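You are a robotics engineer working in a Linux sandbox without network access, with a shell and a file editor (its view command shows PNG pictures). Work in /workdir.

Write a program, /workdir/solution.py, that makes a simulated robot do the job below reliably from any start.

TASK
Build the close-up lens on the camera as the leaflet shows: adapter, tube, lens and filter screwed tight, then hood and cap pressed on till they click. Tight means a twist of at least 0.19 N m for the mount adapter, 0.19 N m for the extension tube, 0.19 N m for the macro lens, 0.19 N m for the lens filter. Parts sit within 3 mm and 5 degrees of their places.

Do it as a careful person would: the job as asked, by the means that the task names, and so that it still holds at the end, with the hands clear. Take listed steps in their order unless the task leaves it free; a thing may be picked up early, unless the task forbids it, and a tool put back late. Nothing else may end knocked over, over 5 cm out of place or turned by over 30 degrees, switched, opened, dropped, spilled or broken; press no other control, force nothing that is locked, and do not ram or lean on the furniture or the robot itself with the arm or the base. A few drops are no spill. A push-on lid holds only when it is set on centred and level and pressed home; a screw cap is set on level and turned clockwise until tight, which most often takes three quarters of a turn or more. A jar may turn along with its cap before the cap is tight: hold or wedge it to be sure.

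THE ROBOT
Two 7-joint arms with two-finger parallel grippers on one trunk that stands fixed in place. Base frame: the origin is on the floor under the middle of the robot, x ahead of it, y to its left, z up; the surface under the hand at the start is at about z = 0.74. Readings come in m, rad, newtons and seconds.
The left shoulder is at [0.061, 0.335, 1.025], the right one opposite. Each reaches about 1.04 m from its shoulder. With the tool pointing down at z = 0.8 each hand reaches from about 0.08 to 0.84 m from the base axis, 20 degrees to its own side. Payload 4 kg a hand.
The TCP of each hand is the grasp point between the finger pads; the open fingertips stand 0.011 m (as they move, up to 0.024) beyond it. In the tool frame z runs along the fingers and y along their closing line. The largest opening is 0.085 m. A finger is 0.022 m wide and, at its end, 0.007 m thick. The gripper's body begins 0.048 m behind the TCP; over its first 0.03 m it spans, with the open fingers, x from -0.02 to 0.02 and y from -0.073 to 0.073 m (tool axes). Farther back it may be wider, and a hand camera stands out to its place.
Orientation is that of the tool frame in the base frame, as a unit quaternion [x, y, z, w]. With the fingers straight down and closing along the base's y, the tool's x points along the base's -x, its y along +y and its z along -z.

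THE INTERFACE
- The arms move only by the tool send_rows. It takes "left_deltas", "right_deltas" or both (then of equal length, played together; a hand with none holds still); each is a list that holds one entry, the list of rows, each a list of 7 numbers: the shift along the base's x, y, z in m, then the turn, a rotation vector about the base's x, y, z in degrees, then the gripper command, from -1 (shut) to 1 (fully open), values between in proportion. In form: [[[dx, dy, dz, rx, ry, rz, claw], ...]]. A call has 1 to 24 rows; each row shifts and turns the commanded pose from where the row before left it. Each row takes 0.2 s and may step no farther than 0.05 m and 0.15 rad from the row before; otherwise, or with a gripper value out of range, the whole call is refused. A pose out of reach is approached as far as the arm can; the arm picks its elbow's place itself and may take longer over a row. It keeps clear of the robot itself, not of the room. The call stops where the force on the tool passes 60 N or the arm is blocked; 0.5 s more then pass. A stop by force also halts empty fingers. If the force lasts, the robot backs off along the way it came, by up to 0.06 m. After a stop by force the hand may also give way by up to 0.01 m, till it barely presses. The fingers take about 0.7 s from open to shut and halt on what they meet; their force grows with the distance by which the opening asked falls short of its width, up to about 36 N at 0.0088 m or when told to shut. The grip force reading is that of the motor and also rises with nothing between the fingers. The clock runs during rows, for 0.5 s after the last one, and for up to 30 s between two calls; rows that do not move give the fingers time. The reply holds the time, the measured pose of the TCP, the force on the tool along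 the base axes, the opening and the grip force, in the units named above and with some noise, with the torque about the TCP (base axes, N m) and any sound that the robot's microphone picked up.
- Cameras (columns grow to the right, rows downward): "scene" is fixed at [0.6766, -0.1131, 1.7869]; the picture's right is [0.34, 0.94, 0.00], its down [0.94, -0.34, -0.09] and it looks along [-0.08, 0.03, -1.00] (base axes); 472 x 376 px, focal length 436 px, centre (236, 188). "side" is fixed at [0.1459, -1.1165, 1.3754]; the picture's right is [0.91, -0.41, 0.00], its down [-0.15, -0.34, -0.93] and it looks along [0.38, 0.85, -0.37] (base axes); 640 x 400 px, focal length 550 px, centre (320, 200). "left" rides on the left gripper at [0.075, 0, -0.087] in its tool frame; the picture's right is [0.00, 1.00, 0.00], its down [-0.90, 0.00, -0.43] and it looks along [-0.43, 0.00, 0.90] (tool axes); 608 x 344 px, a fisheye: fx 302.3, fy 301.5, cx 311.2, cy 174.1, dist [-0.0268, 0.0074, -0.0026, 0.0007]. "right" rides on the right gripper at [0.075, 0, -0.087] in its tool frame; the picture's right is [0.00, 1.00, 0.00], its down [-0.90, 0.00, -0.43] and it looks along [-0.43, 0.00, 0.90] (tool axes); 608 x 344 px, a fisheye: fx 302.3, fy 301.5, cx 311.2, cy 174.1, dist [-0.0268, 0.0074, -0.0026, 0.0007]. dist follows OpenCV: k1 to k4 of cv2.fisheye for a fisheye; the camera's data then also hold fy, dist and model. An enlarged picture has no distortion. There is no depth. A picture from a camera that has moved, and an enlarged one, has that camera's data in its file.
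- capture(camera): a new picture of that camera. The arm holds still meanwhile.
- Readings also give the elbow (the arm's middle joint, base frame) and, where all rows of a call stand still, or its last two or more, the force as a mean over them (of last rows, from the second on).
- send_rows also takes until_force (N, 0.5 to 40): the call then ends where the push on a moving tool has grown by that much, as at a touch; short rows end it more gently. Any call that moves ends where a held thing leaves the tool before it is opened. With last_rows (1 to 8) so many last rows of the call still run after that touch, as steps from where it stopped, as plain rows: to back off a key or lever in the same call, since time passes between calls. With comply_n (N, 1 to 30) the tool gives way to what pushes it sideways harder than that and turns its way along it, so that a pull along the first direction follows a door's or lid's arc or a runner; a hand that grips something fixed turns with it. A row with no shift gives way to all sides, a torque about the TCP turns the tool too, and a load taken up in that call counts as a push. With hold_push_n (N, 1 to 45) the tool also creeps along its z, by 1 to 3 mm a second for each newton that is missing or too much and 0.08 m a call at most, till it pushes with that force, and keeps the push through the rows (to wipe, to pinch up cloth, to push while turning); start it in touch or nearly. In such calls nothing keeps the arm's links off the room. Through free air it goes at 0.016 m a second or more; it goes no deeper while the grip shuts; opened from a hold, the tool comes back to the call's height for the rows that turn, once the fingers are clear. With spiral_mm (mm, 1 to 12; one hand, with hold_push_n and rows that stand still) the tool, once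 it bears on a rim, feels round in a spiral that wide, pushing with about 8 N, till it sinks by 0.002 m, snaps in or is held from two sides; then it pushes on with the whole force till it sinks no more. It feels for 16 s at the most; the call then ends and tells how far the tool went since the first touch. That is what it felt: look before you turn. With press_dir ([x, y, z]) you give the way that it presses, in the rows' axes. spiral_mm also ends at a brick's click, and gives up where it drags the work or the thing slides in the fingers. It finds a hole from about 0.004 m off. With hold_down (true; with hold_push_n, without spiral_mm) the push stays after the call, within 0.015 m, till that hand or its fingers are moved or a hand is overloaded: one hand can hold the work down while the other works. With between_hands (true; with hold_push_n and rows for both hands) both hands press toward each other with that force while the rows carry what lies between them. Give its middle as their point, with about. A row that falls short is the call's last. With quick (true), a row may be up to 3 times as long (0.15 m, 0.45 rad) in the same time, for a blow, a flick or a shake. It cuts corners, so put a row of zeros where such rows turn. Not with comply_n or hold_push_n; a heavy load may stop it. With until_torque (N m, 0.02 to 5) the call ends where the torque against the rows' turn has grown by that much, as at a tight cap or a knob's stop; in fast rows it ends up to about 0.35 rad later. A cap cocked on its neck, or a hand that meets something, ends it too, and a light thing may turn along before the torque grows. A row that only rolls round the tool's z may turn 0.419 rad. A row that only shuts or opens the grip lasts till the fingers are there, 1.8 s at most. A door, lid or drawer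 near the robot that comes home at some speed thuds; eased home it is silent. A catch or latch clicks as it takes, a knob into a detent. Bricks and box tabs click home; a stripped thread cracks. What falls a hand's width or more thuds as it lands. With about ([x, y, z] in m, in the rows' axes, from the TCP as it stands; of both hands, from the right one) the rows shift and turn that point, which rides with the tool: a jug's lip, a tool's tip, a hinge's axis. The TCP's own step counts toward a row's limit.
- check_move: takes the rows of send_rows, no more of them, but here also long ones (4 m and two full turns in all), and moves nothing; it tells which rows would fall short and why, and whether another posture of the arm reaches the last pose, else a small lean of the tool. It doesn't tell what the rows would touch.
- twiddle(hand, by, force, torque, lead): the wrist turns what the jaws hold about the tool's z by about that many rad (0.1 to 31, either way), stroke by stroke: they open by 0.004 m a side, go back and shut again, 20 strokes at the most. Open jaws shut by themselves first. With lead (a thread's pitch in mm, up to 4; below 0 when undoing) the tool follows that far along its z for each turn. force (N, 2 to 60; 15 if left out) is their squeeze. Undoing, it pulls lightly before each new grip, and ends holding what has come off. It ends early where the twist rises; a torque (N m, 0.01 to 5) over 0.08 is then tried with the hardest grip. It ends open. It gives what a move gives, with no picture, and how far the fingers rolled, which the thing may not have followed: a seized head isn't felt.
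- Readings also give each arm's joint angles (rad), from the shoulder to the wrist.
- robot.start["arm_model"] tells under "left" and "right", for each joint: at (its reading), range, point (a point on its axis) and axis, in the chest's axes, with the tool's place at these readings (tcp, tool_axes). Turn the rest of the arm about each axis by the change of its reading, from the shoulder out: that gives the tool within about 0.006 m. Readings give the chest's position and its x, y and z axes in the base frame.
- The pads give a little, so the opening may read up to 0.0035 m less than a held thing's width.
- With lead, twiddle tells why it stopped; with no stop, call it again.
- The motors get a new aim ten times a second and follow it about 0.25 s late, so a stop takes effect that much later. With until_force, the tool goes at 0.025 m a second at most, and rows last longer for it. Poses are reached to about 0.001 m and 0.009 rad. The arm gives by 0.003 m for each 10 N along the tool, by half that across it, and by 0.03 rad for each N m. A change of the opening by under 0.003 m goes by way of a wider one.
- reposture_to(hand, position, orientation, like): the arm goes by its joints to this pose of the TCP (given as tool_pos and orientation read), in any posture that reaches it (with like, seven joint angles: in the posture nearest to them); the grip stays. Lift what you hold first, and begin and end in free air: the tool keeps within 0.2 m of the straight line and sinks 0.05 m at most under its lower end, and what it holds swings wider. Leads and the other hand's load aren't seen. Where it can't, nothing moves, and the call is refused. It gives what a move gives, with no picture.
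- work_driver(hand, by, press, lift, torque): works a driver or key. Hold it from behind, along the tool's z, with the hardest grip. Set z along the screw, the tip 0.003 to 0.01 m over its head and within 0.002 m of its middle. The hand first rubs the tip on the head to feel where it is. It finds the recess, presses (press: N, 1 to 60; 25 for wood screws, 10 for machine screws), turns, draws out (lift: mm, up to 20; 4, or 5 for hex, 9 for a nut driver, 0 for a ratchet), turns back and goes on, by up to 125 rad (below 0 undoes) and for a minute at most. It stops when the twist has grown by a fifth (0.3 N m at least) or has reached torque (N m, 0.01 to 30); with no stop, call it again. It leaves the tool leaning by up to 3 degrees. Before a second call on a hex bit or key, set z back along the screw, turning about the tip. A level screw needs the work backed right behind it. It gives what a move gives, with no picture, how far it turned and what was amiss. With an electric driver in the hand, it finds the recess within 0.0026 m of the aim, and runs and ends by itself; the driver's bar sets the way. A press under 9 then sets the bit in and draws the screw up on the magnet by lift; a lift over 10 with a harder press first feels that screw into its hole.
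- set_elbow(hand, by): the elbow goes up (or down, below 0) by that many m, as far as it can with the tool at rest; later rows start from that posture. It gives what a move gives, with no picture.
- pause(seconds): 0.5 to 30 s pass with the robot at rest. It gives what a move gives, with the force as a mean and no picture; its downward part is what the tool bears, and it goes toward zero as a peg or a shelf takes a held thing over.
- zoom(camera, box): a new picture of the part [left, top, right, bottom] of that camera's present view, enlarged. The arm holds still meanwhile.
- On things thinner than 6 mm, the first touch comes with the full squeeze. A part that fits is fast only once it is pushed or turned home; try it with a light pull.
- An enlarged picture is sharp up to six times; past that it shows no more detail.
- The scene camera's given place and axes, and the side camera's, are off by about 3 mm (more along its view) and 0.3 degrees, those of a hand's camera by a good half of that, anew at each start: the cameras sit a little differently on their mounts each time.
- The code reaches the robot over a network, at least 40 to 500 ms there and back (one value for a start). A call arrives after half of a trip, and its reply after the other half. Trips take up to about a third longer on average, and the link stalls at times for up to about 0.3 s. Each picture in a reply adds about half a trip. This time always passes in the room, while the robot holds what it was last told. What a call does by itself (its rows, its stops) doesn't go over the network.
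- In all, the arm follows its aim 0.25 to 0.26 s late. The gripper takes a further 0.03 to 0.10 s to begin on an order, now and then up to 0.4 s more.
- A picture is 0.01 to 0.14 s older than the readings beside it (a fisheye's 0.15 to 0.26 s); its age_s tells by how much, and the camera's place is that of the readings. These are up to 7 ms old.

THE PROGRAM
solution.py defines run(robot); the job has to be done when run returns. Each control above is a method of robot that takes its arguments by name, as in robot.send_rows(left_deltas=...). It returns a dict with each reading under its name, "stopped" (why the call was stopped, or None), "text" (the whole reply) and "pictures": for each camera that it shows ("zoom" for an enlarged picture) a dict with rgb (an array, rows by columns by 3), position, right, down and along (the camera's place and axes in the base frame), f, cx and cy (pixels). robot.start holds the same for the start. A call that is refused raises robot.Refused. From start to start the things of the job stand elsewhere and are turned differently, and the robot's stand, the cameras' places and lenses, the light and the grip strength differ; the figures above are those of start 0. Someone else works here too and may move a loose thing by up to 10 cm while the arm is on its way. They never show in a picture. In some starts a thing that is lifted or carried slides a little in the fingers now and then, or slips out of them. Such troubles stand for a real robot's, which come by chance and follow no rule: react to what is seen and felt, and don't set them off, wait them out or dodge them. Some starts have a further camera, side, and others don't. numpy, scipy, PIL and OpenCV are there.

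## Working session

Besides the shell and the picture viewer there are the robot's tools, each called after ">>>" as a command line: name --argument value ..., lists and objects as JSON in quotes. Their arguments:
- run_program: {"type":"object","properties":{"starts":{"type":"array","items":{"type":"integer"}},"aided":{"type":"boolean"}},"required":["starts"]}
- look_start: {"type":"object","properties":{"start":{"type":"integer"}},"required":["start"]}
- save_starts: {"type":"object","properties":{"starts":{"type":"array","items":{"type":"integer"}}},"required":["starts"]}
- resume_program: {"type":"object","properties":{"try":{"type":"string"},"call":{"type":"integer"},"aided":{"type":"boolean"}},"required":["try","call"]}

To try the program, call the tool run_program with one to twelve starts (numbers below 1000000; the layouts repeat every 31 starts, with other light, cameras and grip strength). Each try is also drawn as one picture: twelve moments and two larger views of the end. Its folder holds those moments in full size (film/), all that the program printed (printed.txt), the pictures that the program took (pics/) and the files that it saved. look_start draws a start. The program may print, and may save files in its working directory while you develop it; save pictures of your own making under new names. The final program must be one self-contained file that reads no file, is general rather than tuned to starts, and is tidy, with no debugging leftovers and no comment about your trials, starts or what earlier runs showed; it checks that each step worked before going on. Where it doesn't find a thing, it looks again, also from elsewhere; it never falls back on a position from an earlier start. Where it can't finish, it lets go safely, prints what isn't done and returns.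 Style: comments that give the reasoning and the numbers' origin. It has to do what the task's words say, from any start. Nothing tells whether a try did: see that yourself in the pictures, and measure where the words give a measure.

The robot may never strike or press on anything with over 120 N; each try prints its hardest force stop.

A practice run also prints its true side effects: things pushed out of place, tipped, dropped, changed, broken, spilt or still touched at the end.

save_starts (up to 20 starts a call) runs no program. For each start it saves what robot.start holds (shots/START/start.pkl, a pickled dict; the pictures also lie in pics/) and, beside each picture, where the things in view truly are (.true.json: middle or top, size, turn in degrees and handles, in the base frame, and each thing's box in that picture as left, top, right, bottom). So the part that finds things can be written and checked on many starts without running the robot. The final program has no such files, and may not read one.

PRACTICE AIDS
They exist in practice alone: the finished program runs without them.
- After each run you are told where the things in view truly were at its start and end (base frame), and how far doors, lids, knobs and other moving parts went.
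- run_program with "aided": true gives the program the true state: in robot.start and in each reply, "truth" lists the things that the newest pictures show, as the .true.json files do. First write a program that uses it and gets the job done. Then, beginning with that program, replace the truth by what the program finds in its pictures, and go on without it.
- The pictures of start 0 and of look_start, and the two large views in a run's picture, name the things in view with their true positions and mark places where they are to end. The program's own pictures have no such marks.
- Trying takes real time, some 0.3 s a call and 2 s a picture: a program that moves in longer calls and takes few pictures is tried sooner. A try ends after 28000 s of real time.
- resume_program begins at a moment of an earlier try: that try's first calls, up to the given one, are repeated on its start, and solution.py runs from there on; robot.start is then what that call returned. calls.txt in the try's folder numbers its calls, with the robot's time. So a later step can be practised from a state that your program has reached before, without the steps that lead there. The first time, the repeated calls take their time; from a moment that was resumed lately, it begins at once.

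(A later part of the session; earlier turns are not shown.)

```bash
cd /workdir && sed -n 1,270p src/70_job.py
```

```text
# ------------------------------------------------------------------------------------------ job

TIGHT = 0.19           # N m, from the task
TWIST_NOISE = 0.025    # N m, the scatter of the wrist's reading
PRESSES = 7, 11, 16, 22    # N: a lid clicks under the first two; over 30 N a latch may let go again
SURE, SEEN = 0.55, 0.4    # quality of a fit that proves a part, and of one that confirms it


class Job:
    def __init__(self, robot):
        self.link = Link(robot)
        self.hands = [Hand(self.link, "left"), Hand(self.link, "right")]
        self.site = None
        self.bad_spots, self.bad_stances = [], []
        self.bumped = False           # something is not where it was thought to be
        self.stack_checked = False    # the stack has just been found anew by a free hand
        self.badly_set = False        # the part that is due sits on the stack, loose, but won't fasten

    def other(self, hand):
        return self.hands[hand is self.hands[0]]

    def nearer(self, point):
        """The free hand that is nearer to a point."""
        return min(self.hands, key=lambda hand: (bool(hand.part), length(point - hand.shoulder)))

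    def park(self):
        heights = self.site.height_map() if self.site else HeightMap(np.full(HeightMap.SHAPE, TABLE, np.float32))
        for hand in sorted(self.hands, key=lambda hand: hand.position[2]):
            hand.park(heights)

    def go_to(self, stances, out=HOVER):
        """Bring a hand `out` from the first stance that its arm can really get to; return that stance."""
        heights = self.site.height_map()
        for stance in stances[:4] + stances[4:60:4]:
            hand = stance.hand
            if not self.other(hand).part:
                self.other(hand).park(heights)
            way = hand.way_to((stance.position + out * stance.exit, stance.rotation), heights,
                              [(stance.position, stance.rotation)])
            if way:
                hand.opening = hand.opening if hand.part else stance.opening
                hand.follow(way)
                return stance
        raise Setback("no way found for the arm")

    # Finding things

    def board_in_scene(self):
        self.park()
        for _ in range(3):
            board = find_board(Picture(self.link.call("capture", camera="scene")["pictures"]["scene"]))
            if board:
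                return board
        raise Setback("the board is not to be seen")

    def stack_in(self, pictures, within, shift):
        """The pose of the stack's top part in pictures, if it is `within` of its place, or None."""
        top = self.site.top_part
        home, offsets = self.site.home(top), np.arange(-within, within + MM, 6 * MM)
        pose, quality = best_fit(top, [Pose(home.middle + [x, y, 0]) for x in offsets for y in offsets],
                                 pictures, shift, 0.5)
        return pose if quality > SEEN else None

    def find_stack_anew(self):
        """The board is not fixed, so it may have been moved: look for it, then for the stack on it."""
        site = self.site
        site.place_board(*self.board_in_scene())
        pose = self.stack_in(self.two_views(site.home(site.top_part).middle, 60 * MM), 12 * MM, [3 * MM, 3 * MM, MM])
        if not pose:
            raise Setback(f"the {site.top_part.name} is not to be seen at its place")
        site.centre, self.stack_checked = pose.middle[:2], True

    def calibrate(self, hand):
        """Find where the hand's camera really sits. Its error turns with the hand, while the mount
        stays, so pictures of the mount from four sides tell the two apart."""
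        rows, values, heights = [], [], self.site.height_map()
        hand.camera_error = np.zeros(3)
        for side in np.array([(-1, -1, 0), (1, -1, 0), (1, 1, 0), (-0.3, 1, 0)]) * [1, hand.side, 1]:
            home = self.site.home(MOUNT)
            self.go_to(viewpoints(hand, home.middle, 70 * MM * UP, side, heights))
            picture = hand.look(home.middle, 55 * MM)
            seen = self.stack_in([picture], 12 * MM, 3 * MM)
            if seen:
                sight = unit(seen.middle - picture.eye)
                weight = np.eye(3) - 0.8 * np.outer(sight, sight)    # distance is told less well than direction
                rows.append(weight @ np.c_[AHEAD, LEFT, -hand.rotation])
                values.append(weight @ (seen.middle - home.middle[2] * UP))
        if len(rows) < 3:
            raise Setback("the camera's mount is not to be seen")
        solution, squares, *_ = np.linalg.lstsq(np.concatenate(rows), np.concatenate(values), rcond=None)
        if squares[0] > (2 * MM) ** 2:
            raise Setback("the views of the camera's mount disagree")
        self.site.centre, hand.camera_error = solution[:2], solution[2:]

    def prepare(self):
        self.site = Site(*self.board_in_scene())
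        for hand in self.hands:
            self.calibrate(hand)

    def without_stack(self, picture):
        for part in [MOUNT] + self.site.built:
            picture.hide(part.skin(self.site.home(part)))
        return picture

    def survey(self, ruled_out=(), wide=False):
        """Find all loose parts roughly, in overlapping strips of pictures across the table."""
        middle, heights, pictures = self.site.from_board([0, 0]), self.site.height_map(), []
        for hand in self.hands:
            for y in (0.07, 0.21, 0.35, 0.49)[:3 + wide]:
                target = np.array([middle[0] - 0.05 - 0.04 * wide, middle[1] + hand.side * y, BOARD])
                target[:2] += RANDOM.uniform(-0.015, 0.015, 2)    # so that no survey is like the last
                self.go_to(viewpoints(hand, target, np.array([-0.025, 0, 0.3]), -hand.side * LEFT, heights))
                # These two squares of the fisheye's picture lie clear of the fingers.
                pictures += [self.without_stack(hand.zoom([left, 0, left + 210, 210])) for left in (114, 298)]
        reach = np.array([(-0.4, -0.62), (0.25, 0.62)] if wide else [(-0.3, -0.42), (0.2, 0.42)])
        found = search(self.site, PARTS[len(self.site.built):], pictures, *middle + reach, 0.5 * MM,
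                       ruled_out=ruled_out)
        self.site.loose.update({part: pose for part, (pose, _) in found.items()})
        self.bumped = False
        # A doubtful find would stand in the way of later plans, so it gets a closer look at once.
        for part, (pose, quality) in found.items():
            if quality < 0.5 and part is not self.site.due:
                self.site.loose[part] = self.inspect(part, pose)
                if not self.site.loose[part]:
                    del self.site.loose[part]

    def two_views(self, target, radius):
        """Pictures of a ball around the target from two sides, past the stack."""
        heights, hand = self.site.height_map(), self.nearer(target)
        across = np.cross(UP, np.r_[target[:2] - self.site.centre, 0] + 0.02 * AHEAD)
        across = turn(UP, RANDOM.uniform(-15, 15)) @ across
        pictures = []
        for side in sorted((across, -across), key=lambda side: -side @ hand.rotation[:, 0]):
            self.go_to(viewpoints(hand, target, (0.04 + 1.3 * radius) * UP, side, heights))
            pictures.append(hand.look(target, radius))
        return pictures

    def inspect(self, part, guess):
        """The exact pose of a part that is thought to lie near a guess, or None."""
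        pictures = self.two_views(guess.middle, 65 * MM)
        if length(guess.middle[:2] - self.site.centre) > 40 * MM:
            pictures = [self.without_stack(picture) for picture in pictures]
        # Parts of one colour compete, so that the hood is not taken for the tube.
        alike = [other for other in PARTS[len(self.site.built):] if other.colour == part.colour]
        found = search(self.site, alike, pictures, guess.middle[:2] - 47 * MM, guess.middle[:2] + 47 * MM, 0.35 * MM,
                       levels=[guess.middle[2] - part.drop(guess.axis)])
        pose, quality = max(found.pop(part, (guess, 0)), settle(part, [guess], pictures, 0.35 * MM),
                            key=lambda result: result[1])
        if quality < SURE or any(rival > quality and overlap(part, pose, other, at)
                                 for other, (at, rival) in found.items()):
            return None
        return fit(part, pose, pictures, 1.5 * MM, 3.0)[0]

    def locate(self, part):
        """The exact pose of a part. It is looked for where it was last, then near there, then all
        over the board, on the stack and farther out."""
        loose, ruled_out = self.site.loose, []
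        for attempt in range(8):
            guess = loose.get(part)
            pose = guess and self.inspect(part, guess)
            if pose:
                loose[part] = pose
                return pose
            if guess:
                del loose[part]
            if guess and attempt == 0:
                pictures = [self.without_stack(picture) for picture in self.two_views(guess.middle, 0.16)]
                found = search(self.site, PARTS[len(self.site.built):], pictures, guess.middle[:2] - 0.12,
                               guess.middle[:2] + 0.12, 0.5 * MM)
                loose.update({part: found[part][0]} if part in found else {})
            elif attempt == 3:
                loose[part], ruled_out = self.site.home(part, part.proud), []
            else:
                ruled_out += [(part, guess.middle)] if guess else []
                self.survey(ruled_out, wide=attempt > 3)
        raise Hopeless(f"the {part.name} is nowhere to be seen")

    # Handling parts

    def approach(self, stance, part, pose):
        """From where it hovers, bring the open fingers round a part, and see that it has not been
        moved meanwhile. Returns the part's pose as last seen."""
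        hand, seen = stance.hand, pose
        for _ in range(2):
            seen, quality = fit(part, seen, [hand.look(seen.middle, part.radius + part.height / 2 + 12 * MM)],
                                [2 * MM, 2 * MM, 0.3 * MM], 1.0)
            if quality < SEEN or length(seen.middle - pose.middle) > 4 * MM:
                raise Setback(f"the {part.name} is no longer where it was")
            if length(stance.position + seen.middle - pose.middle - hand.position) > MM:
                hand.creep(stance.position + seen.middle - pose.middle, stance.rotation)
        return seen

    def grasp(self, hand, part):
        hand.set_opening(0)
        if not hand.spans(part):
            raise Setback(f"the {part.name} is not squarely between the fingers")

    def pick_up(self, part, pose):
        site = self.site
        if site.threaded_on_handle(pose):
            raise Hopeless(f"the {part.name} is threaded on a post of the board's handle and cannot come off")
        ways = pickups(site, self.hands, part, pose, site.height_map([part]), free_spot(site, self.bad_spots),
                       self.bad_stances)
        if not ways:
            return self.make_room(part, pose)
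        stance = self.go_to(ways)
        hand = stance.hand
        self.bad_stances.append(stance)
        pose = self.approach(stance, part, pose)
        self.grasp(hand, part)
        self.bad_stances.pop()
        hand.part, hand.grip = part, pose.into(*hand.pose)
        del site.loose[part]
        slide = site.way_out(part, pose)
        try:
            for shift in ([] if slide is None else [1.5 * MM * UP, slide]) + [20 * MM * stance.exit]:
                hand.creep(hand.aim + shift)
        except Bump:    # it is caught on something, and must not be dragged along
            site.loose[part] = hand.grip.out_of(*hand.pose)
            self.bad_stances.append(stance)
            hand.let_go(stance.opening)
            raise
        self.badly_set = False
        hand.follow([(hand.aim + (HOVER - 20 * MM) * stance.exit, hand.rotation)], 15 * MM)

    def make_room(self, part, pose):
        """Pick up the part that lies nearest to one that cannot be gripped."""
        near = sorted((length(at.middle - pose.middle), PARTS.index(other)) for other, at in self.site.loose.items()
                      if other is not part and PARTS.index(other) > PARTS.index(part))
        if not near or near[0][0] > 0.12:
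            raise Setback(f"there is no room to grip the {part.name}")
        self.pick_up(PARTS[near[0][1]], self.locate(PARTS[near[0][1]]))

    def measure_grip(self, hand):
        """See how the part sits in the hand; it may have slid. Returns whether it was seen well."""
        part, held = hand.part, hand.grip.out_of(*hand.pose)
        pictures = [hand.look(held.middle, part.radius + part.height / 2 + 15 * MM)]
        pose, quality = fit(part, held, pictures, 2 * MM, 4.0)
        if quality < SURE or length(pose.middle - held.middle) > 1.5 * MM:
            # Between flat pads it can only shift along them and turn about the closing line.
            x, y, z = hand.rotation.T
            guesses = [Pose(held.middle + a * MM * x + b * MM * z, turn(y, c) @ held.axis)
                       for a, b, c in itertools.product((-6, 0, 6), (-4, 2, 8), (-18, 0, 18))]
            pose, quality = best_fit(part, [pose] + guesses, pictures, 3 * MM, 8.0)
        if quality > SEEN:
            hand.grip = pose.into(*hand.pose)
        return quality > SEEN

    def deliver(self, hand):
        """Take the part in this hand one step nearer to its place."""
        part, spot = hand.part, free_spot(self.site, self.bad_spots)
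        self.measure_grip(hand)
        plan = deliveries(self.site, hand, part, hand.grip, spot, self.site.height_map())
        if not plan:
            raise Setback(f"there is nowhere to put the {part.name}")
        _, name, goal, ways = plan
        if name == "other hand":
            self.hand_over(hand)
        elif name == "stack":
            self.set_in(self.go_to(list(self.with_view_of_stack(ways))))
        else:
            self.bad_spots.append(spot)
            self.set_down(self.go_to(ways), goal)
            self.bad_spots.pop()

    def with_view_of_stack(self, ways):
        """These stances, each to be approached from where the camera sees the stack's top rim past the
        fingers and the part in them."""
        hand, heights, top = ways[0].hand, self.site.height_map(), self.site.top_part
```

```bash
cd /workdir && sed -n 271,520p src/70_job.py; cat dev/wrap.py
```

```text
        rim = self.site.home(top).middle + circles([(top.radius, top.height / 2)], 24)[0]
        exits = np.r_[[UP], circles([(0.5, 1), (1.1, 1), (1.6, 0.8)], 8)[0]]
        skin = hand.skin()
        screens = unit(skin[skin[:, 2] > -48 * MM] - CAMERA)
        for way in ways:
            positions = way.position + HOVER * exits
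            sights = unit((rim - positions[:, None]) @ way.rotation - CAMERA)
            right, down, along = np.moveaxis(sights @ CAMERA_AXES.T, 2, 0)
            seen = ((sights @ screens.T).max(2) < np.cos(0.06)) & (np.hypot(right / 1.5, down) < 0.5 * along)
            path = np.linspace(positions, way.position + 22 * MM * UP, 5)
            gaps = heights.gap(placed(skin, path, way.rotation), 5 * MM)
            cost = (10 * (0.8 - np.minimum(seen.mean(1), 0.8)) + length(exits) + hand.strain(positions, way.rotation)
                    + 100 * ((gaps[0] < HEADROOM) | (gaps.min(0) < 5 * MM)))
            yield way._replace(exit=exits[cost.argmin()])

    def set_in(self, stance):
        """Measure part and stack from one place, so that the camera's error drops out, and set the part in."""
        hand, site = stance.hand, self.site
        part, top = hand.part, site.top_part
        self.measure_grip(hand)
        picture = hand.look(site.home(top).middle, top.radius + top.height / 2 + 15 * MM)
        picture.hide(placed(part.skin(hand.grip), *hand.pose))
        seen = self.stack_in([picture], 0, [2 * MM, 2 * MM, 0.4 * MM])
        if seen:
            site.centre = seen.middle[:2]
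        elif not self.stack_checked:
            self.find_stack_anew()
            return
        self.stack_checked = False
        self.set_down(stance, site.home(part, part.proud), tries=3)

    def set_down(self, stance, goal, tries=1):
        """Lower the part in the hand on to the goal until it touches, and let go. A socket leaves 0.6 mm
        of play and a move may miss by more; the part then stops 2 mm early, on the rim."""
        hand, part = stance.hand, stance.hand.part
        rotation = swing(stance.rotation @ hand.grip.axis, goal.axis) @ stance.rotation
        position = goal.middle - rotation @ hand.grip.middle
        hand.creep(position + 22 * MM * UP, rotation)
        hand.creep(position + 8 * MM * UP, rotation)
        for left in reversed(range(tries)):
            hand.feel(position - 4 * MM * UP, rotation, 3)
            # A part that resists being lifted again is in after all, and has only slid in the fingers.
            if (hand.position[2] < position[2] + 1.4 * MM or self.clicked(part) or not left
                    or hand.feel(position + 8 * MM * UP, rotation, 3)):
                break
        self.site.loose[part] = hand.grip.out_of(*hand.pose)
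        hand.let_go(stance.opening)
        hand.creep(hand.aim + 15 * MM * unit(UP - 0.999 * rotation[:, 1] * rotation[2, 1]))

    def hand_over(self, giver):
        """Turn a part over: one hand holds it out sideways, and the other takes it by the socket."""
        part, taker = giver.part, self.other(giver)
        goal = Pose([0.45, 0, 0.97], -giver.side * LEFT)    # midway between the arms, before the stack
        # With one hand's camera ahead and the other's below, both wrists are far from their limits.
        rotations = [frame(goal.axis, side).T @ frame(giver.grip.axis) for side in (AHEAD, -UP)]
        self.go_to([Stance(0, giver, goal.middle - r @ giver.grip.middle, r, 0, 0 * UP) for r in rotations])
        self.measure_grip(giver)
        held = giver.grip.out_of(*giver.pose)
        grip = Pose([0, 0, fingertip(2 * part.radius) + max(9 * MM, part.height - 25 * MM) - part.height / 2], -UP)
        across = np.cross(held.axis, np.cross(giver.rotation[:, 1], held.axis))
        sides = sorted((across, -across), key=lambda side: side @ (UP - AHEAD))
        rotations = [frame(held.axis, side).T @ frame(grip.axis) for side in sides]
        stance = self.go_to([Stance(0, taker, held.middle - r @ grip.middle, r, 2 * part.radius + 20 * MM, held.axis)
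                             for r in rotations], 80 * MM)
        leaving, away = taker, held.axis
        try:
            taker.creep(stance.position, stance.rotation)
            giver.check_load()
            self.grasp(taker, part)
            taker.part, taker.grip = part, grip
            leaving, away = giver, -giver.rotation[:, 2]
        finally:
            leaving.let_go(2 * part.radius + 20 * MM)
            leaving.follow([(leaving.position + 0.09 * away, leaving.rotation)], 20 * MM)
            leaving.park(self.site.height_map())

    # Fastening

    def seated(self, part, pose, within):
        """Whether a part stands level in the one below, less than `within` over its final place."""
        offset = pose.middle - self.site.home(part).middle
        return length(offset[:2]) < 2.5 * MM and -2 * MM < offset[2] < within and pose.tilt < 4

    def stand_over(self, part, pose, tips, opening):
        """Bring the nearer hand upright to a seated part, with its wrist free to turn. `tips` is the
        height over the part's foot of the fingertips, once they have closed as far as they will."""
        hand = self.nearer(pose.middle)
        grip = Pose([0, 0, fingertip(min(opening, 2 * part.radius)) + tips - part.height / 2], -UP)
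        positions, rotations = tool_poses(grip, Pose(pose.middle))
        rolls = hand.posture(positions, rotations)[2]
        stance = self.go_to(cheapest_first(Stance(abs(roll - 160), hand, p, r, opening, UP)
                                           for roll, p, r in zip(rolls, positions, rotations)), 40 * MM)
        return stance._replace(position=stance.position + self.approach(stance, part, pose).middle - pose.middle)

    @contextlib.contextmanager
    def straddling(self, part, pose):
        """A stance with the fingers round a seated part; they let go and leave afterwards. Their tips
        reach to just under the part's middle, which keeps them off the part below."""
        stance = self.stand_over(part, pose, max(0.44 * part.height, part.height - 22 * MM), 2 * part.radius + 14 * MM)
        try:
            yield stance
        finally:
            stance.hand.let_go(stance.opening)
        stance.hand.creep(stance.hand.aim + 15 * MM * UP)

    def screw(self, stance, part, pose):
        """Run the thread down, and tighten it in small measured steps."""
        hand, rolled = stance.hand, 0.0
        proud = pose.middle[2] - self.site.home(part).middle[2]
        for _ in range(4):    # the threads take 19 rad
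            reply = hand.act("twiddle", by=7, force=15, torque=0.25, lead=PITCH / MM)
            if reply["stopped"] and "twist" not in reply["stopped"]:
                raise Setback(f"the {part.name} has not come tight: {reply['stopped']}")
            rolled += float(reply.get("fingers rolled", 0))
            sunk = min(PITCH * rolled / (2 * np.pi), proud)
            # The hand wanders by a millimetre or two over the strokes, so it is put back in between.
            hand.creep(stance.position - sunk * UP, swing(hand.rotation[:, 2], -UP) @ hand.rotation)
            if reply["stopped"]:
                break
        else:
            self.badly_set = True
            raise Setback(f"the {part.name} turns without taking the thread")
        if proud - sunk > 1.6 * MM:
            hand.act("twiddle", by=-rolled - 1, force=15, lead=-PITCH / MM)
            self.badly_set = True
            raise Setback(f"the {part.name} jammed in its thread and was undone")
        self.grasp(hand, part)
        # At the thread's end the twist grows by 0.02 N m a degree; the pads slip at 0.3 N m or more.
        twists = []
        for _ in range(25):
            hand.send([hand.row(twist=-2 * UP)] + [hand.row()] * 3)
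            twists = twists[-3:] + [hand.reading("moment")[2]]
            if np.mean(twists) > TIGHT + 4 * TWIST_NOISE / np.sqrt(len(twists)):
                return
        raise Setback(f"the {part.name} took only {np.mean(twists):.2f} N m")

    def clicked(self, part):
        """Whether a lid and the lid under it, if any, are latched."""
        return not part.screwed and self.link.latched > sum(not below.screwed for below in self.site.built)

    def press(self, part, pose):
        """Press a lid home with the fingertips: the cap in its middle, the hood on its rim. It is
        neither gripped nor pulled at, since a tug of a few newtons undoes a latch."""
        stance = self.stand_over(part, pose, part.height + 4 * MM, 0 if part is CAP else 2 * (part.radius - 5 * MM))
        for force in PRESSES:
            stance.hand.feel(stance.position - 22 * MM * UP, stance.rotation, force)    # the arm gives way
            stance.hand.follow([(stance.position, stance.rotation)], 5 * MM)
            if self.clicked(part):
                return
        self.badly_set = True
        raise Setback(f"the {part.name} has not clicked in")

    def reseat(self, part, pose):
        """Lift a lid a little and set it in again, since a latch that has let go takes only after that.
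        If it was the hood that let go under the cap, it comes along."""
        with self.straddling(part, pose) as stance:
            self.grasp(stance.hand, part)
            for height, force in ((4 * MM, 10), (-4 * MM, 3)):
                stance.hand.feel(stance.position + height * UP, stance.rotation, force)
        self.badly_set = False

    def fasten(self, part, pose):
        """Screw or press a seated part home, and see that it stands at its final height."""
        if part.screwed:
            with self.straddling(part, pose) as stance:
                self.screw(stance, part, pose)
            pose = self.locate(part)
        elif not self.clicked(part):    # the touch that sets a lid in may be enough
            self.press(part, pose)
            pose = self.locate(part)
        if not (self.seated(part, pose, 1.5 * MM) and (part.screwed or self.clicked(part))):
            raise Setback(f"the {part.name} is not all the way down")
        self.site.built.append(part)
        self.site.centre = self.site.loose.pop(part).middle[:2]

    # The whole

    def step(self, part):
        """Do the next thing that brings a part nearer to being fastened."""
        holder = next((hand for hand in self.hands if hand.part), None)
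        if holder:
            self.deliver(holder)
            return
        if self.bumped:
            self.survey()
        pose = self.locate(part)
        for other in self.site.in_the_way():
            self.locate(other)
            if other in self.site.in_the_way():
                self.pick_up(other, self.site.loose[other])
                return
        if not self.seated(part, pose, part.proud + 1.8 * MM) or (self.badly_set and part.screwed):
            self.pick_up(part, pose)
        elif self.badly_set:
            self.reseat(part, pose)
        else:
            self.fasten(part, pose)

    def recover(self):
        """Open fingers that have shut on nothing useful, and get them out from among the things."""
        for hand in self.hands:
            width = hand.reading("grip_width")
            if not hand.part and hand.opening < width - 3 * MM:
                hand.let_go(width + 12 * MM)
            if hand.position[2] < OVER_LOOSE_PARTS + 25 * MM:
                hand.follow([(hand.position + 30 * MM * UP, hand.rotation)], 10 * MM, until_force=10)

    def attempt(self, action):
        for step in (action, self.recover):
            try:
                step()
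                return
            except Setback as setback:
                print("Setback:", setback)
                self.bumped |= isinstance(setback, Bump)

    def keep_trying(self, action, done, tries):
        for _ in range(tries):
            self.attempt(action)
            if done():
                return
        raise Hopeless("too many setbacks")

    def build(self):
        self.keep_trying(self.prepare, lambda: self.site and all(h.camera_error.any() for h in self.hands), 4)
        for part in PARTS:
            self.site.due = part
            self.keep_trying(lambda: self.step(part), lambda: part in self.site.built, 16)
            print(f"The {part.name} is on.")

    def finish(self):
        """Put down whatever is still held, and take the hands away."""
        for hand in self.hands * 3:
            if hand.part:
                self.site.due = None
                self.attempt(lambda: self.deliver(hand))
        self.attempt(self.park)


def run(robot):
    job = Job(robot)
    try:
        job.build()
    except Hopeless as reason:
        built = job.site.built if job.site else []
        print(f"Stopped: {reason}. Not done:", ", ".join(part.name for part in PARTS if part not in built))
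    job.finish()


# ================= development logging (not part of the final program) =================
import sys as _sys, time as _time, pickle as _pickle, traceback as _tb, os as _os
np.set_printoptions(precision=3, suppress=True, linewidth=220)
Pose.__repr__ = lambda s: '(%.1f %.1f %.1f tilt %.1f az %.0f)' % (*(s.middle * 1000), s.tilt, np.degrees(np.arctan2(s.axis[1], s.axis[0])))
Part.__repr__ = lambda s: s.name.split()[-1]
Hand.__repr__ = lambda s: s.name
Picture.__repr__ = lambda s: 'pic%d' % getattr(s, 'index', -1)
_LOG = open('log.txt', 'w', buffering=1); _S = dict(depth=0, link=None, truth={}, pics=[], quiet=0, job=None)
def _say(*a):
    print('%6.1f' % (_S['link'].readings['time'] if _S['link'] else 0), ' ' * _S['depth'], *a, file=_LOG)
def _true(part):
    t = _S['truth'].get(part.name)
    return '' if not t else 'TRUE %s tilt %s' % (np.round(np.array(t['centre']) * 1000).astype(int), t['tilt'])
def _short(x):
    if isinstance(x, Stance): return 'St(%s c%.1f p%s tilt%.0f roll%.0f o%.0f)' % (x.hand, x.cost, np.round(x.position * 1000).astype(int), angle(x.rotation[:, 2], -UP), x.hand.posture(x.position, x.rotation)[2], x.opening * 1000)
    if isinstance(x, list) and x and isinstance(x[0], Stance): return '[%d: %s]' % (len(x), _short(x[0]))
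    if isinstance(x, (HeightMap, Site, Job)): return ''
    if isinstance(x, list) and len(x) > 3: return '[%s..%s]' % (_short(x[0]), len(x))
    if isinstance(x, tuple): return '(' + ' '.join(_short(y) for y in x) + ')'
    if isinstance(x, dict): return '{' + ', '.join('%s:%s' % (k, _short(v)) for k, v in x.items()) + '}'
    if isinstance(x, (float, np.floating)): return '%.4g' % x
    return str(x).replace('\n', '')[:150]
def _trace(owner, name, leaf=False):
    f = owner[name] if isinstance(owner, dict) else getattr(owner, name)
    def g(*a, **k):
        if _S['quiet']: return f(*a, **k)
        head = name + ' ' + ' '.join(_short(x) for x in a)
        if not leaf: _say('>', head)
        _S['depth'] += 1; _S['quiet'] += leaf; t0 = _time.process_time()
        try: r = f(*a, **k)
        except Exception as e:
            _S['depth'] -= 1; _S['quiet'] -= leaf; _say('!', name, repr(e)); raise
        _S['depth'] -= 1; _S['quiet'] -= leaf; dt = _time.process_time() - t0
        parts = [x for x in a if isinstance(x, Part)]
        if leaf or r is not None: _say('=', head if leaf else name, '->', _short(r), _true(parts[0]) if parts else '', '%.0fs' % dt if dt > 2 else '')
        if name == 'search':
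            for p, (pose, q) in r.items(): _say('     ', p, pose, '%.2f' % q, _true(p))
        if name == 'calibrate': _say('camera_error', a[1].camera_error * 1000, 'centre', a[0].site.centre * 1000, _S['truth'].get('lens parts board', {}).get('centre'))
        return r
    if isinstance(owner, dict): owner[name] = g
    else: setattr(owner, name, g)
for _n in 'fit best_fit search settle pickups deliveries'.split(): _trace(globals(), _n, True)
for _n in 'go_to find_stack_anew calibrate survey inspect locate approach pick_up make_room measure_grip deliver set_in set_down hand_over stand_over screw press reseat fasten recover finish'.split():
    if hasattr(Job, _n): _trace(Job, _n)
_call = Link.call
def _logged(self, control, **k):
    _S['link'] = self
    _aim = next((h.aim + np.sum(k[h.name + '_deltas'][0], 0)[:3] for h in _S['job'].hands if h.name + '_deltas' in k), None) if control == 'send_rows' else None
    r = _call(self, control, **k)
    t = r.get('truth')
    if t:
        _S['truth'].update({x['name']: x for x in (t['things'] if isinstance(t, dict) else t)})
    hand = k.get('hand') or k.get('camera') or [n for n in ('left', 'right') if n + '_deltas' in k][0]
    if control == 'check_move':
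        if 'short' in r['text']: _say('  check:', r['text'][:230])
    elif control in ('zoom', 'capture'):
        p = dict(r['pictures']['zoom' if control == 'zoom' else hand]); p['rgb'] = cv2.imencode('.png', p['rgb'])[1]; job = _S['job']
        h = next((x for x in job.hands if x.name == hand), None)
        _S['pics'].append(dict(pic=p, truth=t or [], time=self.readings['time'], hand=h and hand, p=h and h.position, q=h and h.reading('orientation'), w=h and h.reading('grip_width'), err=h and h.camera_error.copy(),
                               centre=job.site and job.site.centre.copy(), axes=job.site and job.site.axes.copy(), built=job.site and len(job.site.built)))
    else:
        g = lambda n: np.array(self.readings[hand + '_' + n]); R = Rotation.from_quat(g('orientation')).as_matrix()
        opts = {a: b for a, b in k.items() if 'deltas' not in a and a not in ('hand', 'like', 'orientation')}
        n = len(k[hand + '_deltas'][0]) if control == 'send_rows' else control
        _say('  .', hand[0], n, opts or '', np.round(g('tool_pos') * 1000, 1), 't%.1f' % angle(R[:, 2], -UP), 'F', g('force'), 'M', g('moment'), 'w%.1f' % (g('grip_width') * 1000), 'j', np.round(g('joint angles')[[1, 2, 5, 6]], 1),
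             'd', np.round((g('tool_pos') - _aim) * 1000, 1) if _aim is not None else '', (r.get('stopped') or '')[:75], *['%s=%s' % (a, r[a]) for a in ('heard', 'fingers rolled') if r.get(a)])
    if control in ('zoom', 'capture', 'check_move') and r.get('heard'): _say('heard=', r['heard'])
    return r
Link.call = _logged
_pinit = Picture.__init__
def _pi(self, *a, **k):
    _pinit(self, *a, **k); self.index = len(_S['pics']) - 1
Picture.__init__ = _pi
_jinit = Job.__init__
def _ji(self, robot):
    _jinit(self, robot); _S['job'] = self; _S['link'] = self.link
Job.__init__ = _ji
_run = run
def run(robot):
    try: _run(robot)
    except BaseException as e:
        _tb.print_exc(file=_LOG); print('CRASH', repr(e))
    finally:
        _pickle.dump(dict(D=_S['pics']), open('data.pkl', 'wb'))
```

```bash
cd /workdir && cat dev/wrap_diag.py | head -80; for s in 5 6 7 10 11 12 14 15 19 30; do echo "=== $s"; grep -E "LIFT|RAMP|AFTER|JOB DONE" runs/017_start$s/log.txt | cut -c1-200; done
```

```text
# ================= development logging (not part of the final program) =================
import sys as _sys, time as _time, pickle as _pickle, traceback as _tb, os as _os
np.set_printoptions(precision=3, suppress=True, linewidth=220)
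Pose.__repr__ = lambda s: '(%.1f %.1f %.1f tilt %.1f az %.0f)' % (*(s.middle * 1000), s.tilt, np.degrees(np.arctan2(s.axis[1], s.axis[0])))
Part.__repr__ = lambda s: s.name.split()[-1]
Hand.__repr__ = lambda s: s.name
Picture.__repr__ = lambda s: 'pic%d' % getattr(s, 'index', -1)
_LOG = open('log.txt', 'w', buffering=1); _S = dict(depth=0, link=None, truth={}, pics=[], quiet=0, job=None)
def _say(*a):
    print('%6.1f' % (_S['link'].readings['time'] if _S['link'] else 0), ' ' * _S['depth'], *a, file=_LOG)
def _true(part):
    t = _S['truth'].get(part.name)
    return '' if not t else 'TRUE %s tilt %s' % (np.round(np.array(t['centre']) * 1000).astype(int), t['tilt'])
def _short(x):
    if isinstance(x, Stance): return 'St(%s c%.1f p%s tilt%.0f roll%.0f o%.0f)' % (x.hand, x.cost, np.round(x.position * 1000).astype(int), angle(x.rotation[:, 2], -UP), x.hand.posture(x.position, x.rotation)[2], x.opening * 1000)
    if isinstance(x, list) and x and isinstance(x[0], Stance): return '[%d: %s]' % (len(x), _short(x[0]))
    if isinstance(x, (HeightMap, Site, Job)): return ''
    if isinstance(x, list) and len(x) > 3: return '[%s..%s]' % (_short(x[0]), len(x))
    if isinstance(x, tuple): return '(' + ' '.join(_short(y) for y in x) + ')'
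    if isinstance(x, dict): return '{' + ', '.join('%s:%s' % (k, _short(v)) for k, v in x.items()) + '}'
    if isinstance(x, (float, np.floating)): return '%.4g' % x
    return str(x).replace('\n', '')[:150]
def _trace(owner, name, leaf=False):
    f = owner[name] if isinstance(owner, dict) else getattr(owner, name)
    def g(*a, **k):
        if _S['quiet']: return f(*a, **k)
        head = name + ' ' + ' '.join(_short(x) for x in a)
        if not leaf: _say('>', head)
        _S['depth'] += 1; _S['quiet'] += leaf; t0 = _time.process_time()
        try: r = f(*a, **k)
        except Exception as e:
            _S['depth'] -= 1; _S['quiet'] -= leaf; _say('!', name, repr(e)); raise
        _S['depth'] -= 1; _S['quiet'] -= leaf; dt = _time.process_time() - t0
        parts = [x for x in a if isinstance(x, Part)]
        if leaf or r is not None: _say('=', head if leaf else name, '->', _short(r), _true(parts[0]) if parts else '', '%.0fs' % dt if dt > 2 else '')
        if name == 'search':
            for p, (pose, q) in r.items(): _say('     ', p, pose, '%.2f' % q, _true(p))
        if name == 'calibrate': _say('camera_error', a[1].camera_error * 1000, 'centre', a[0].site.centre * 1000, _S['truth'].get('lens parts board', {}).get('centre'))
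        return r
    if isinstance(owner, dict): owner[name] = g
    else: setattr(owner, name, g)
for _n in 'fit best_fit search settle pickups deliveries'.split(): _trace(globals(), _n, True)
for _n in 'go_to find_stack_anew calibrate survey inspect locate approach pick_up make_room measure_grip deliver set_in set_down hand_over stand_over screw press reseat fasten recover finish'.split():
    if hasattr(Job, _n): _trace(Job, _n)
_call = Link.call
def _logged(self, control, **k):
    _S['link'] = self
    _aim = next((h.aim + np.sum(k[h.name + '_deltas'][0], 0)[:3] for h in _S['job'].hands if h.name + '_deltas' in k), None) if control == 'send_rows' else None
    r = _call(self, control, **k)
    t = r.get('truth')
    if t:
        _S['truth'].update({x['name']: x for x in (t['things'] if isinstance(t, dict) else t)})
    hand = k.get('hand') or k.get('camera') or [n for n in ('left', 'right') if n + '_deltas' in k][0]
    if control == 'check_move':
        if 'short' in r['text']: _say('  check:', r['text'][:230])
    elif control in ('zoom', 'capture'):
        p = dict(r['pictures']['zoom' if control == 'zoom' else hand]); p['rgb'] = cv2.imencode('.png', p['rgb'])[1]; job = _S['job']
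        h = next((x for x in job.hands if x.name == hand), None)
        _S['pics'].append(dict(pic=p, truth=t or [], time=self.readings['time'], hand=h and hand, p=h and h.position, q=h and h.reading('orientation'), w=h and h.reading('grip_width'), err=h and h.camera_error.copy(),
                               centre=job.site and job.site.centre.copy(), axes=job.site and job.site.axes.copy(), built=job.site and len(job.site.built)))
    else:
        g = lambda n: np.array(self.readings[hand + '_' + n]); R = Rotation.from_quat(g('orientation')).as_matrix()
        opts = {a: b for a, b in k.items() if 'deltas' not in a and a not in ('hand', 'like', 'orientation')}
        n = len(k[hand + '_deltas'][0]) if control == 'send_rows' else control
        _say('  .', hand[0], n, opts or '', np.round(g('tool_pos') * 1000, 1), 't%.1f' % angle(R[:, 2], -UP), 'F', g('force'), 'M', g('moment'), 'w%.1f' % (g('grip_width') * 1000), 'j', np.round(g('joint angles')[[1, 2, 5, 6]], 1),
             'd', np.round((g('tool_pos') - _aim) * 1000, 1) if _aim is not None else '', (r.get('stopped') or '')[:75], *['%s=%s' % (a, r[a]) for a in ('heard', 'fingers rolled') if r.get(a)])
    if control in ('zoom', 'capture', 'check_move') and r.get('heard'): _say('heard=', r['heard'])
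    return r
Link.call = _logged
_pinit = Picture.__init__
def _pi(self, *a, **k):
    _pinit(self, *a, **k); self.index = len(_S['pics']) - 1
Picture.__init__ = _pi
_jinit = Job.__init__
def _ji(self, robot):
    _jinit(self, robot); _S['job'] = self; _S['link'] = self.link
Job.__init__ = _ji
_run = run
=== 5
1111.9  JOB DONE 2
1152.9  RAMP 36 1
1177.5  LIFT 1.5 1 1
1181.4  LIFT 2.5 1 1
1185.2  LIFT 4 1 1
1190.0  LIFT 6 1 1
1195.6  LIFT 9 1 1
1198.1  AFTER 1
1223.6  LIFT 1.5 1 1
1226.5  LIFT 2.5 1 1
1230.4  LIFT 4 1 1
1235.1  LIFT 6 1 1
1239.9  LIFT 9 1 1
1242.5  AFTER 1
=== 6
1031.0  JOB DONE 2
1070.2  RAMP 36 2
1095.7  LIFT 1.5 1 1
1098.8  LIFT 2.5 1 1
1101.6  LIFT 4 1 1
1105.5  LIFT 6 1 1
1110.6  LIFT 9 1 1
1113.1  AFTER 1
1138.0  LIFT 1.5 1 1
1141.4  LIFT 2.5 1 1
1144.4  LIFT 4 1 1
1148.8  LIFT 6 1 1
1153.9  LIFT 9 1 1
1156.4  AFTER 1
=== 7
1099.1  JOB DONE 2
1141.8  RAMP 36 2
1165.9  LIFT 1.5 2 1
1169.5  LIFT 2.5 1 1
1173.5  LIFT 4 1 1
1178.2  LIFT 6 1 1
1184.6  LIFT 9 1 1
1187.2  AFTER 1
1212.1  LIFT 1.5 1 1
1215.2  LIFT 2.5 1 1
1218.8  LIFT 4 1 1
1222.9  LIFT 6 1 1
1228.5  LIFT 9 1 1
1231.2  AFTER 1
=== 10
1222.0  JOB DONE 2
1258.6  RAMP 30 1
1285.8  LIFT 1.5 1 1
1289.4  LIFT 2.5 1 1
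1293.8  LIFT 4 1 1
1299.1  LIFT 6 1 1
1305.2  LIFT 9 1 1
1307.9  AFTER 1
1333.2  LIFT 1.5 1 1
1336.4  LIFT 2.5 1 1
1339.5  LIFT 4 0 1
1343.3  LIFT 6 1 1
1348.8  LIFT 9 1 1
1351.5  AFTER 1
=== 11
1092.0  JOB DONE 2
1133.0  RAMP 36 2
1158.2  LIFT 1.5 0 1
1161.3  LIFT 2.5 1 1
1165.3  LIFT 4 1 1
1170.1  LIFT 6 1 1
1176.1  LIFT 9 1 1
1178.8  AFTER 1
1205.0  LIFT 1.5 1 1
1208.5  LIFT 2.5 1 1
1212.3  LIFT 4 1 1
1216.4  LIFT 6 1 1
1221.6  LIFT 9 1 1
1224.3  AFTER 1
=== 12
1156.5  JOB DONE 2
1200.3  RAMP 36 2
1227.5  LIFT 1.5 0 1
1231.5  LIFT 2.5 1 1
1236.3  LIFT 4 1 1
1241.5  LIFT 6 1 1
1247.1  LIFT 9 1 1
1250.1  AFTER 1
1278.0  LIFT 1.5 1 1
1280.9  LIFT 2.5 1 1
1285.0  LIFT 4 1 1
1289.1  LIFT 6 1 1
1294.7  LIFT 9 1 1
1297.5  AFTER 1
=== 14
1213.0  JOB DONE 2
1256.7  RAMP 36 2
1285.8  LIFT 1.5 2 1
1289.6  LIFT 2.5 1 1
1294.0  LIFT 4 1 1
1298.8  LIFT 6 1 1
1305.4  LIFT 9 1 1
1308.3  AFTER 1
1335.4  LIFT 1.5 1 1
1338.9  LIFT 2.5 1 1
1343.1  LIFT 4 1 1
1348.1  LIFT 6 1 1
1354.1  LIFT 9 1 1
1357.0  AFTER 1
=== 15
1080.9  JOB DONE 2
1121.2  RAMP 36 2
1145.8  LIFT 1.5 1 1
1148.8  LIFT 2.5 1 1
1152.3  LIFT 4 1 1
1156.5  LIFT 6 1 1
1162.1  LIFT 9 1 1
1164.6  AFTER 1
1188.2  LIFT 1.5 1 1
1191.1  LIFT 2.5 1 1
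1194.5  LIFT 4 1 1
1198.4  LIFT 6 1 1
1202.9  LIFT 9 1 1
1205.4  AFTER 1
=== 19
1197.3  JOB DONE 2
1234.0  RAMP 36 2
1258.5  LIFT 1.5 2 2
1261.5  LIFT 2.5 1 1
1264.8  LIFT 4 1 1
1268.2  LIFT 6 1 1
1273.4  LIFT 9 1 1
1276.0  AFTER 1
1301.0  LIFT 1.5 1 1
1304.1  LIFT 2.5 1 1
1308.0  LIFT 4 1 1
1312.6  LIFT 6 1 1
1317.9  LIFT 9 1 1
1320.5  AFTER 1
=== 30
1279.7  JOB DONE 2
1315.9  RAMP 30 1
1345.2  LIFT 1.5 1 1
1349.6  LIFT 2.5 1 1
1354.1  LIFT 4 0 1
1359.4  LIFT 6 1 1
1365.9  LIFT 9 1 1
1369.0  AFTER 1
1398.6  LIFT 1.5 1 1
1402.8  LIFT 2.5 1 1
1407.5  LIFT 4 1 1
1412.5  LIFT 6 1 1
1419.0  LIFT 9 1 1
1422.3  AFTER 1
```

```bash
cd /workdir && ls runs/017_start7 runs/017_start7/film | head -50; cat runs/017_start7/printed.txt | head -60; cat start0/pics/000_scene.true.json 2>/dev/null | head -50
```

```text
runs/017_start7:
calls.txt
data.pkl
film
film.png
log.txt
pics
printed.txt
solution.py

runs/017_start7/film:
00_0s.png
01_19s.png
02_58s.png
03_81s.png
04_133s.png
05_192s.png
06_318s.png
07_512s.png
08_656s.png
09_811s.png
10_1145s.png
11_1250s.png
The mount adapter is on.
The extension tube is on.
The macro lens is on.
The lens filter is on.
The lens hood is on.
The hood cap is on.
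JOB DONE 2
```

```bash
cd /workdir && tail -45 dev/wrap_diag.py
```

```text
        job.site.built.pop(); pose = job.site.loose[CAP] = job.site.home(CAP)
        st = job.stand_over(CAP, pose, CAP.height + 4 * MM, 0)
        for force in (12, 16, 20, 25, 30, 36):
            st.hand.follow([(st.position - 33 * MM * UP, st.rotation)], 1.5 * MM, until_force=force)
            st.hand.follow([(st.position, st.rotation)], 5 * MM)
            if job.link.latched < 2: break
        _say('RAMP', force, job.link.latched)
        for rep in range(2):
            pose = job.locate(CAP)
            with job.straddling(CAP, pose) as st:
                job.grasp(st.hand, CAP)
                for h in (1.5, 2.5, 4, 6, 9):
                    st.hand.feel(st.position + h * MM * UP, st.rotation, 10); a = job.link.latched
                    st.hand.feel(st.position - 4 * MM * UP, st.rotation, 3)
                    _say('LIFT', h, a, job.link.latched)
                    if a < 2 and job.link.latched == 2: break
            _say('AFTER', job.link.latched)
        job.locate(CAP)
    except Setback as e: _say('diag failed', e)

# harness: in starts 1 and 2, lay each part down inverted and let the program turn it upright again
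_build = Job.build
def _holder(job): return next((h for h in job.hands if h.part), None)
def _flip_build(job):
    n = int(_os.getcwd().split('start')[-1])
    if n != 2: _build(job); return _diag(job)
    job.prepare()
    for part in (FILTER, CAP, LENS, ADAPTER):
        try:
            job.site.due = part
            job.pick_up(part, job.locate(part)); hand = _holder(job); job.measure_grip(hand)
            if angle(hand.grip.axis, -UP) > 25:
                job.site.due = None; job.deliver(hand); job.site.due = part
                job.pick_up(part, job.locate(part)); hand = _holder(job); job.measure_grip(hand)
            hand.grip = Pose(hand.grip.middle, -hand.grip.axis)
            job.measure_grip = lambda h: True
            job.hand_over(hand); job.site.due = None; job.deliver(_holder(job)); del job.measure_grip
            _say('FLIPPED', part); job.site.due = part
            for _ in range(5):
                job.attempt(lambda: job.step(part)); hand = _holder(job)
                if hand and angle(hand.grip.axis, -UP) < 70: break
            job.site.due = None; job.deliver(hand); _say('RESTORED', part, job.locate(part))
        except Setback as e:
            print('harness', part, e); job.__dict__.pop('measure_grip', None); job.attempt(job.recover); job.finish()
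Job.build = _flip_build
```

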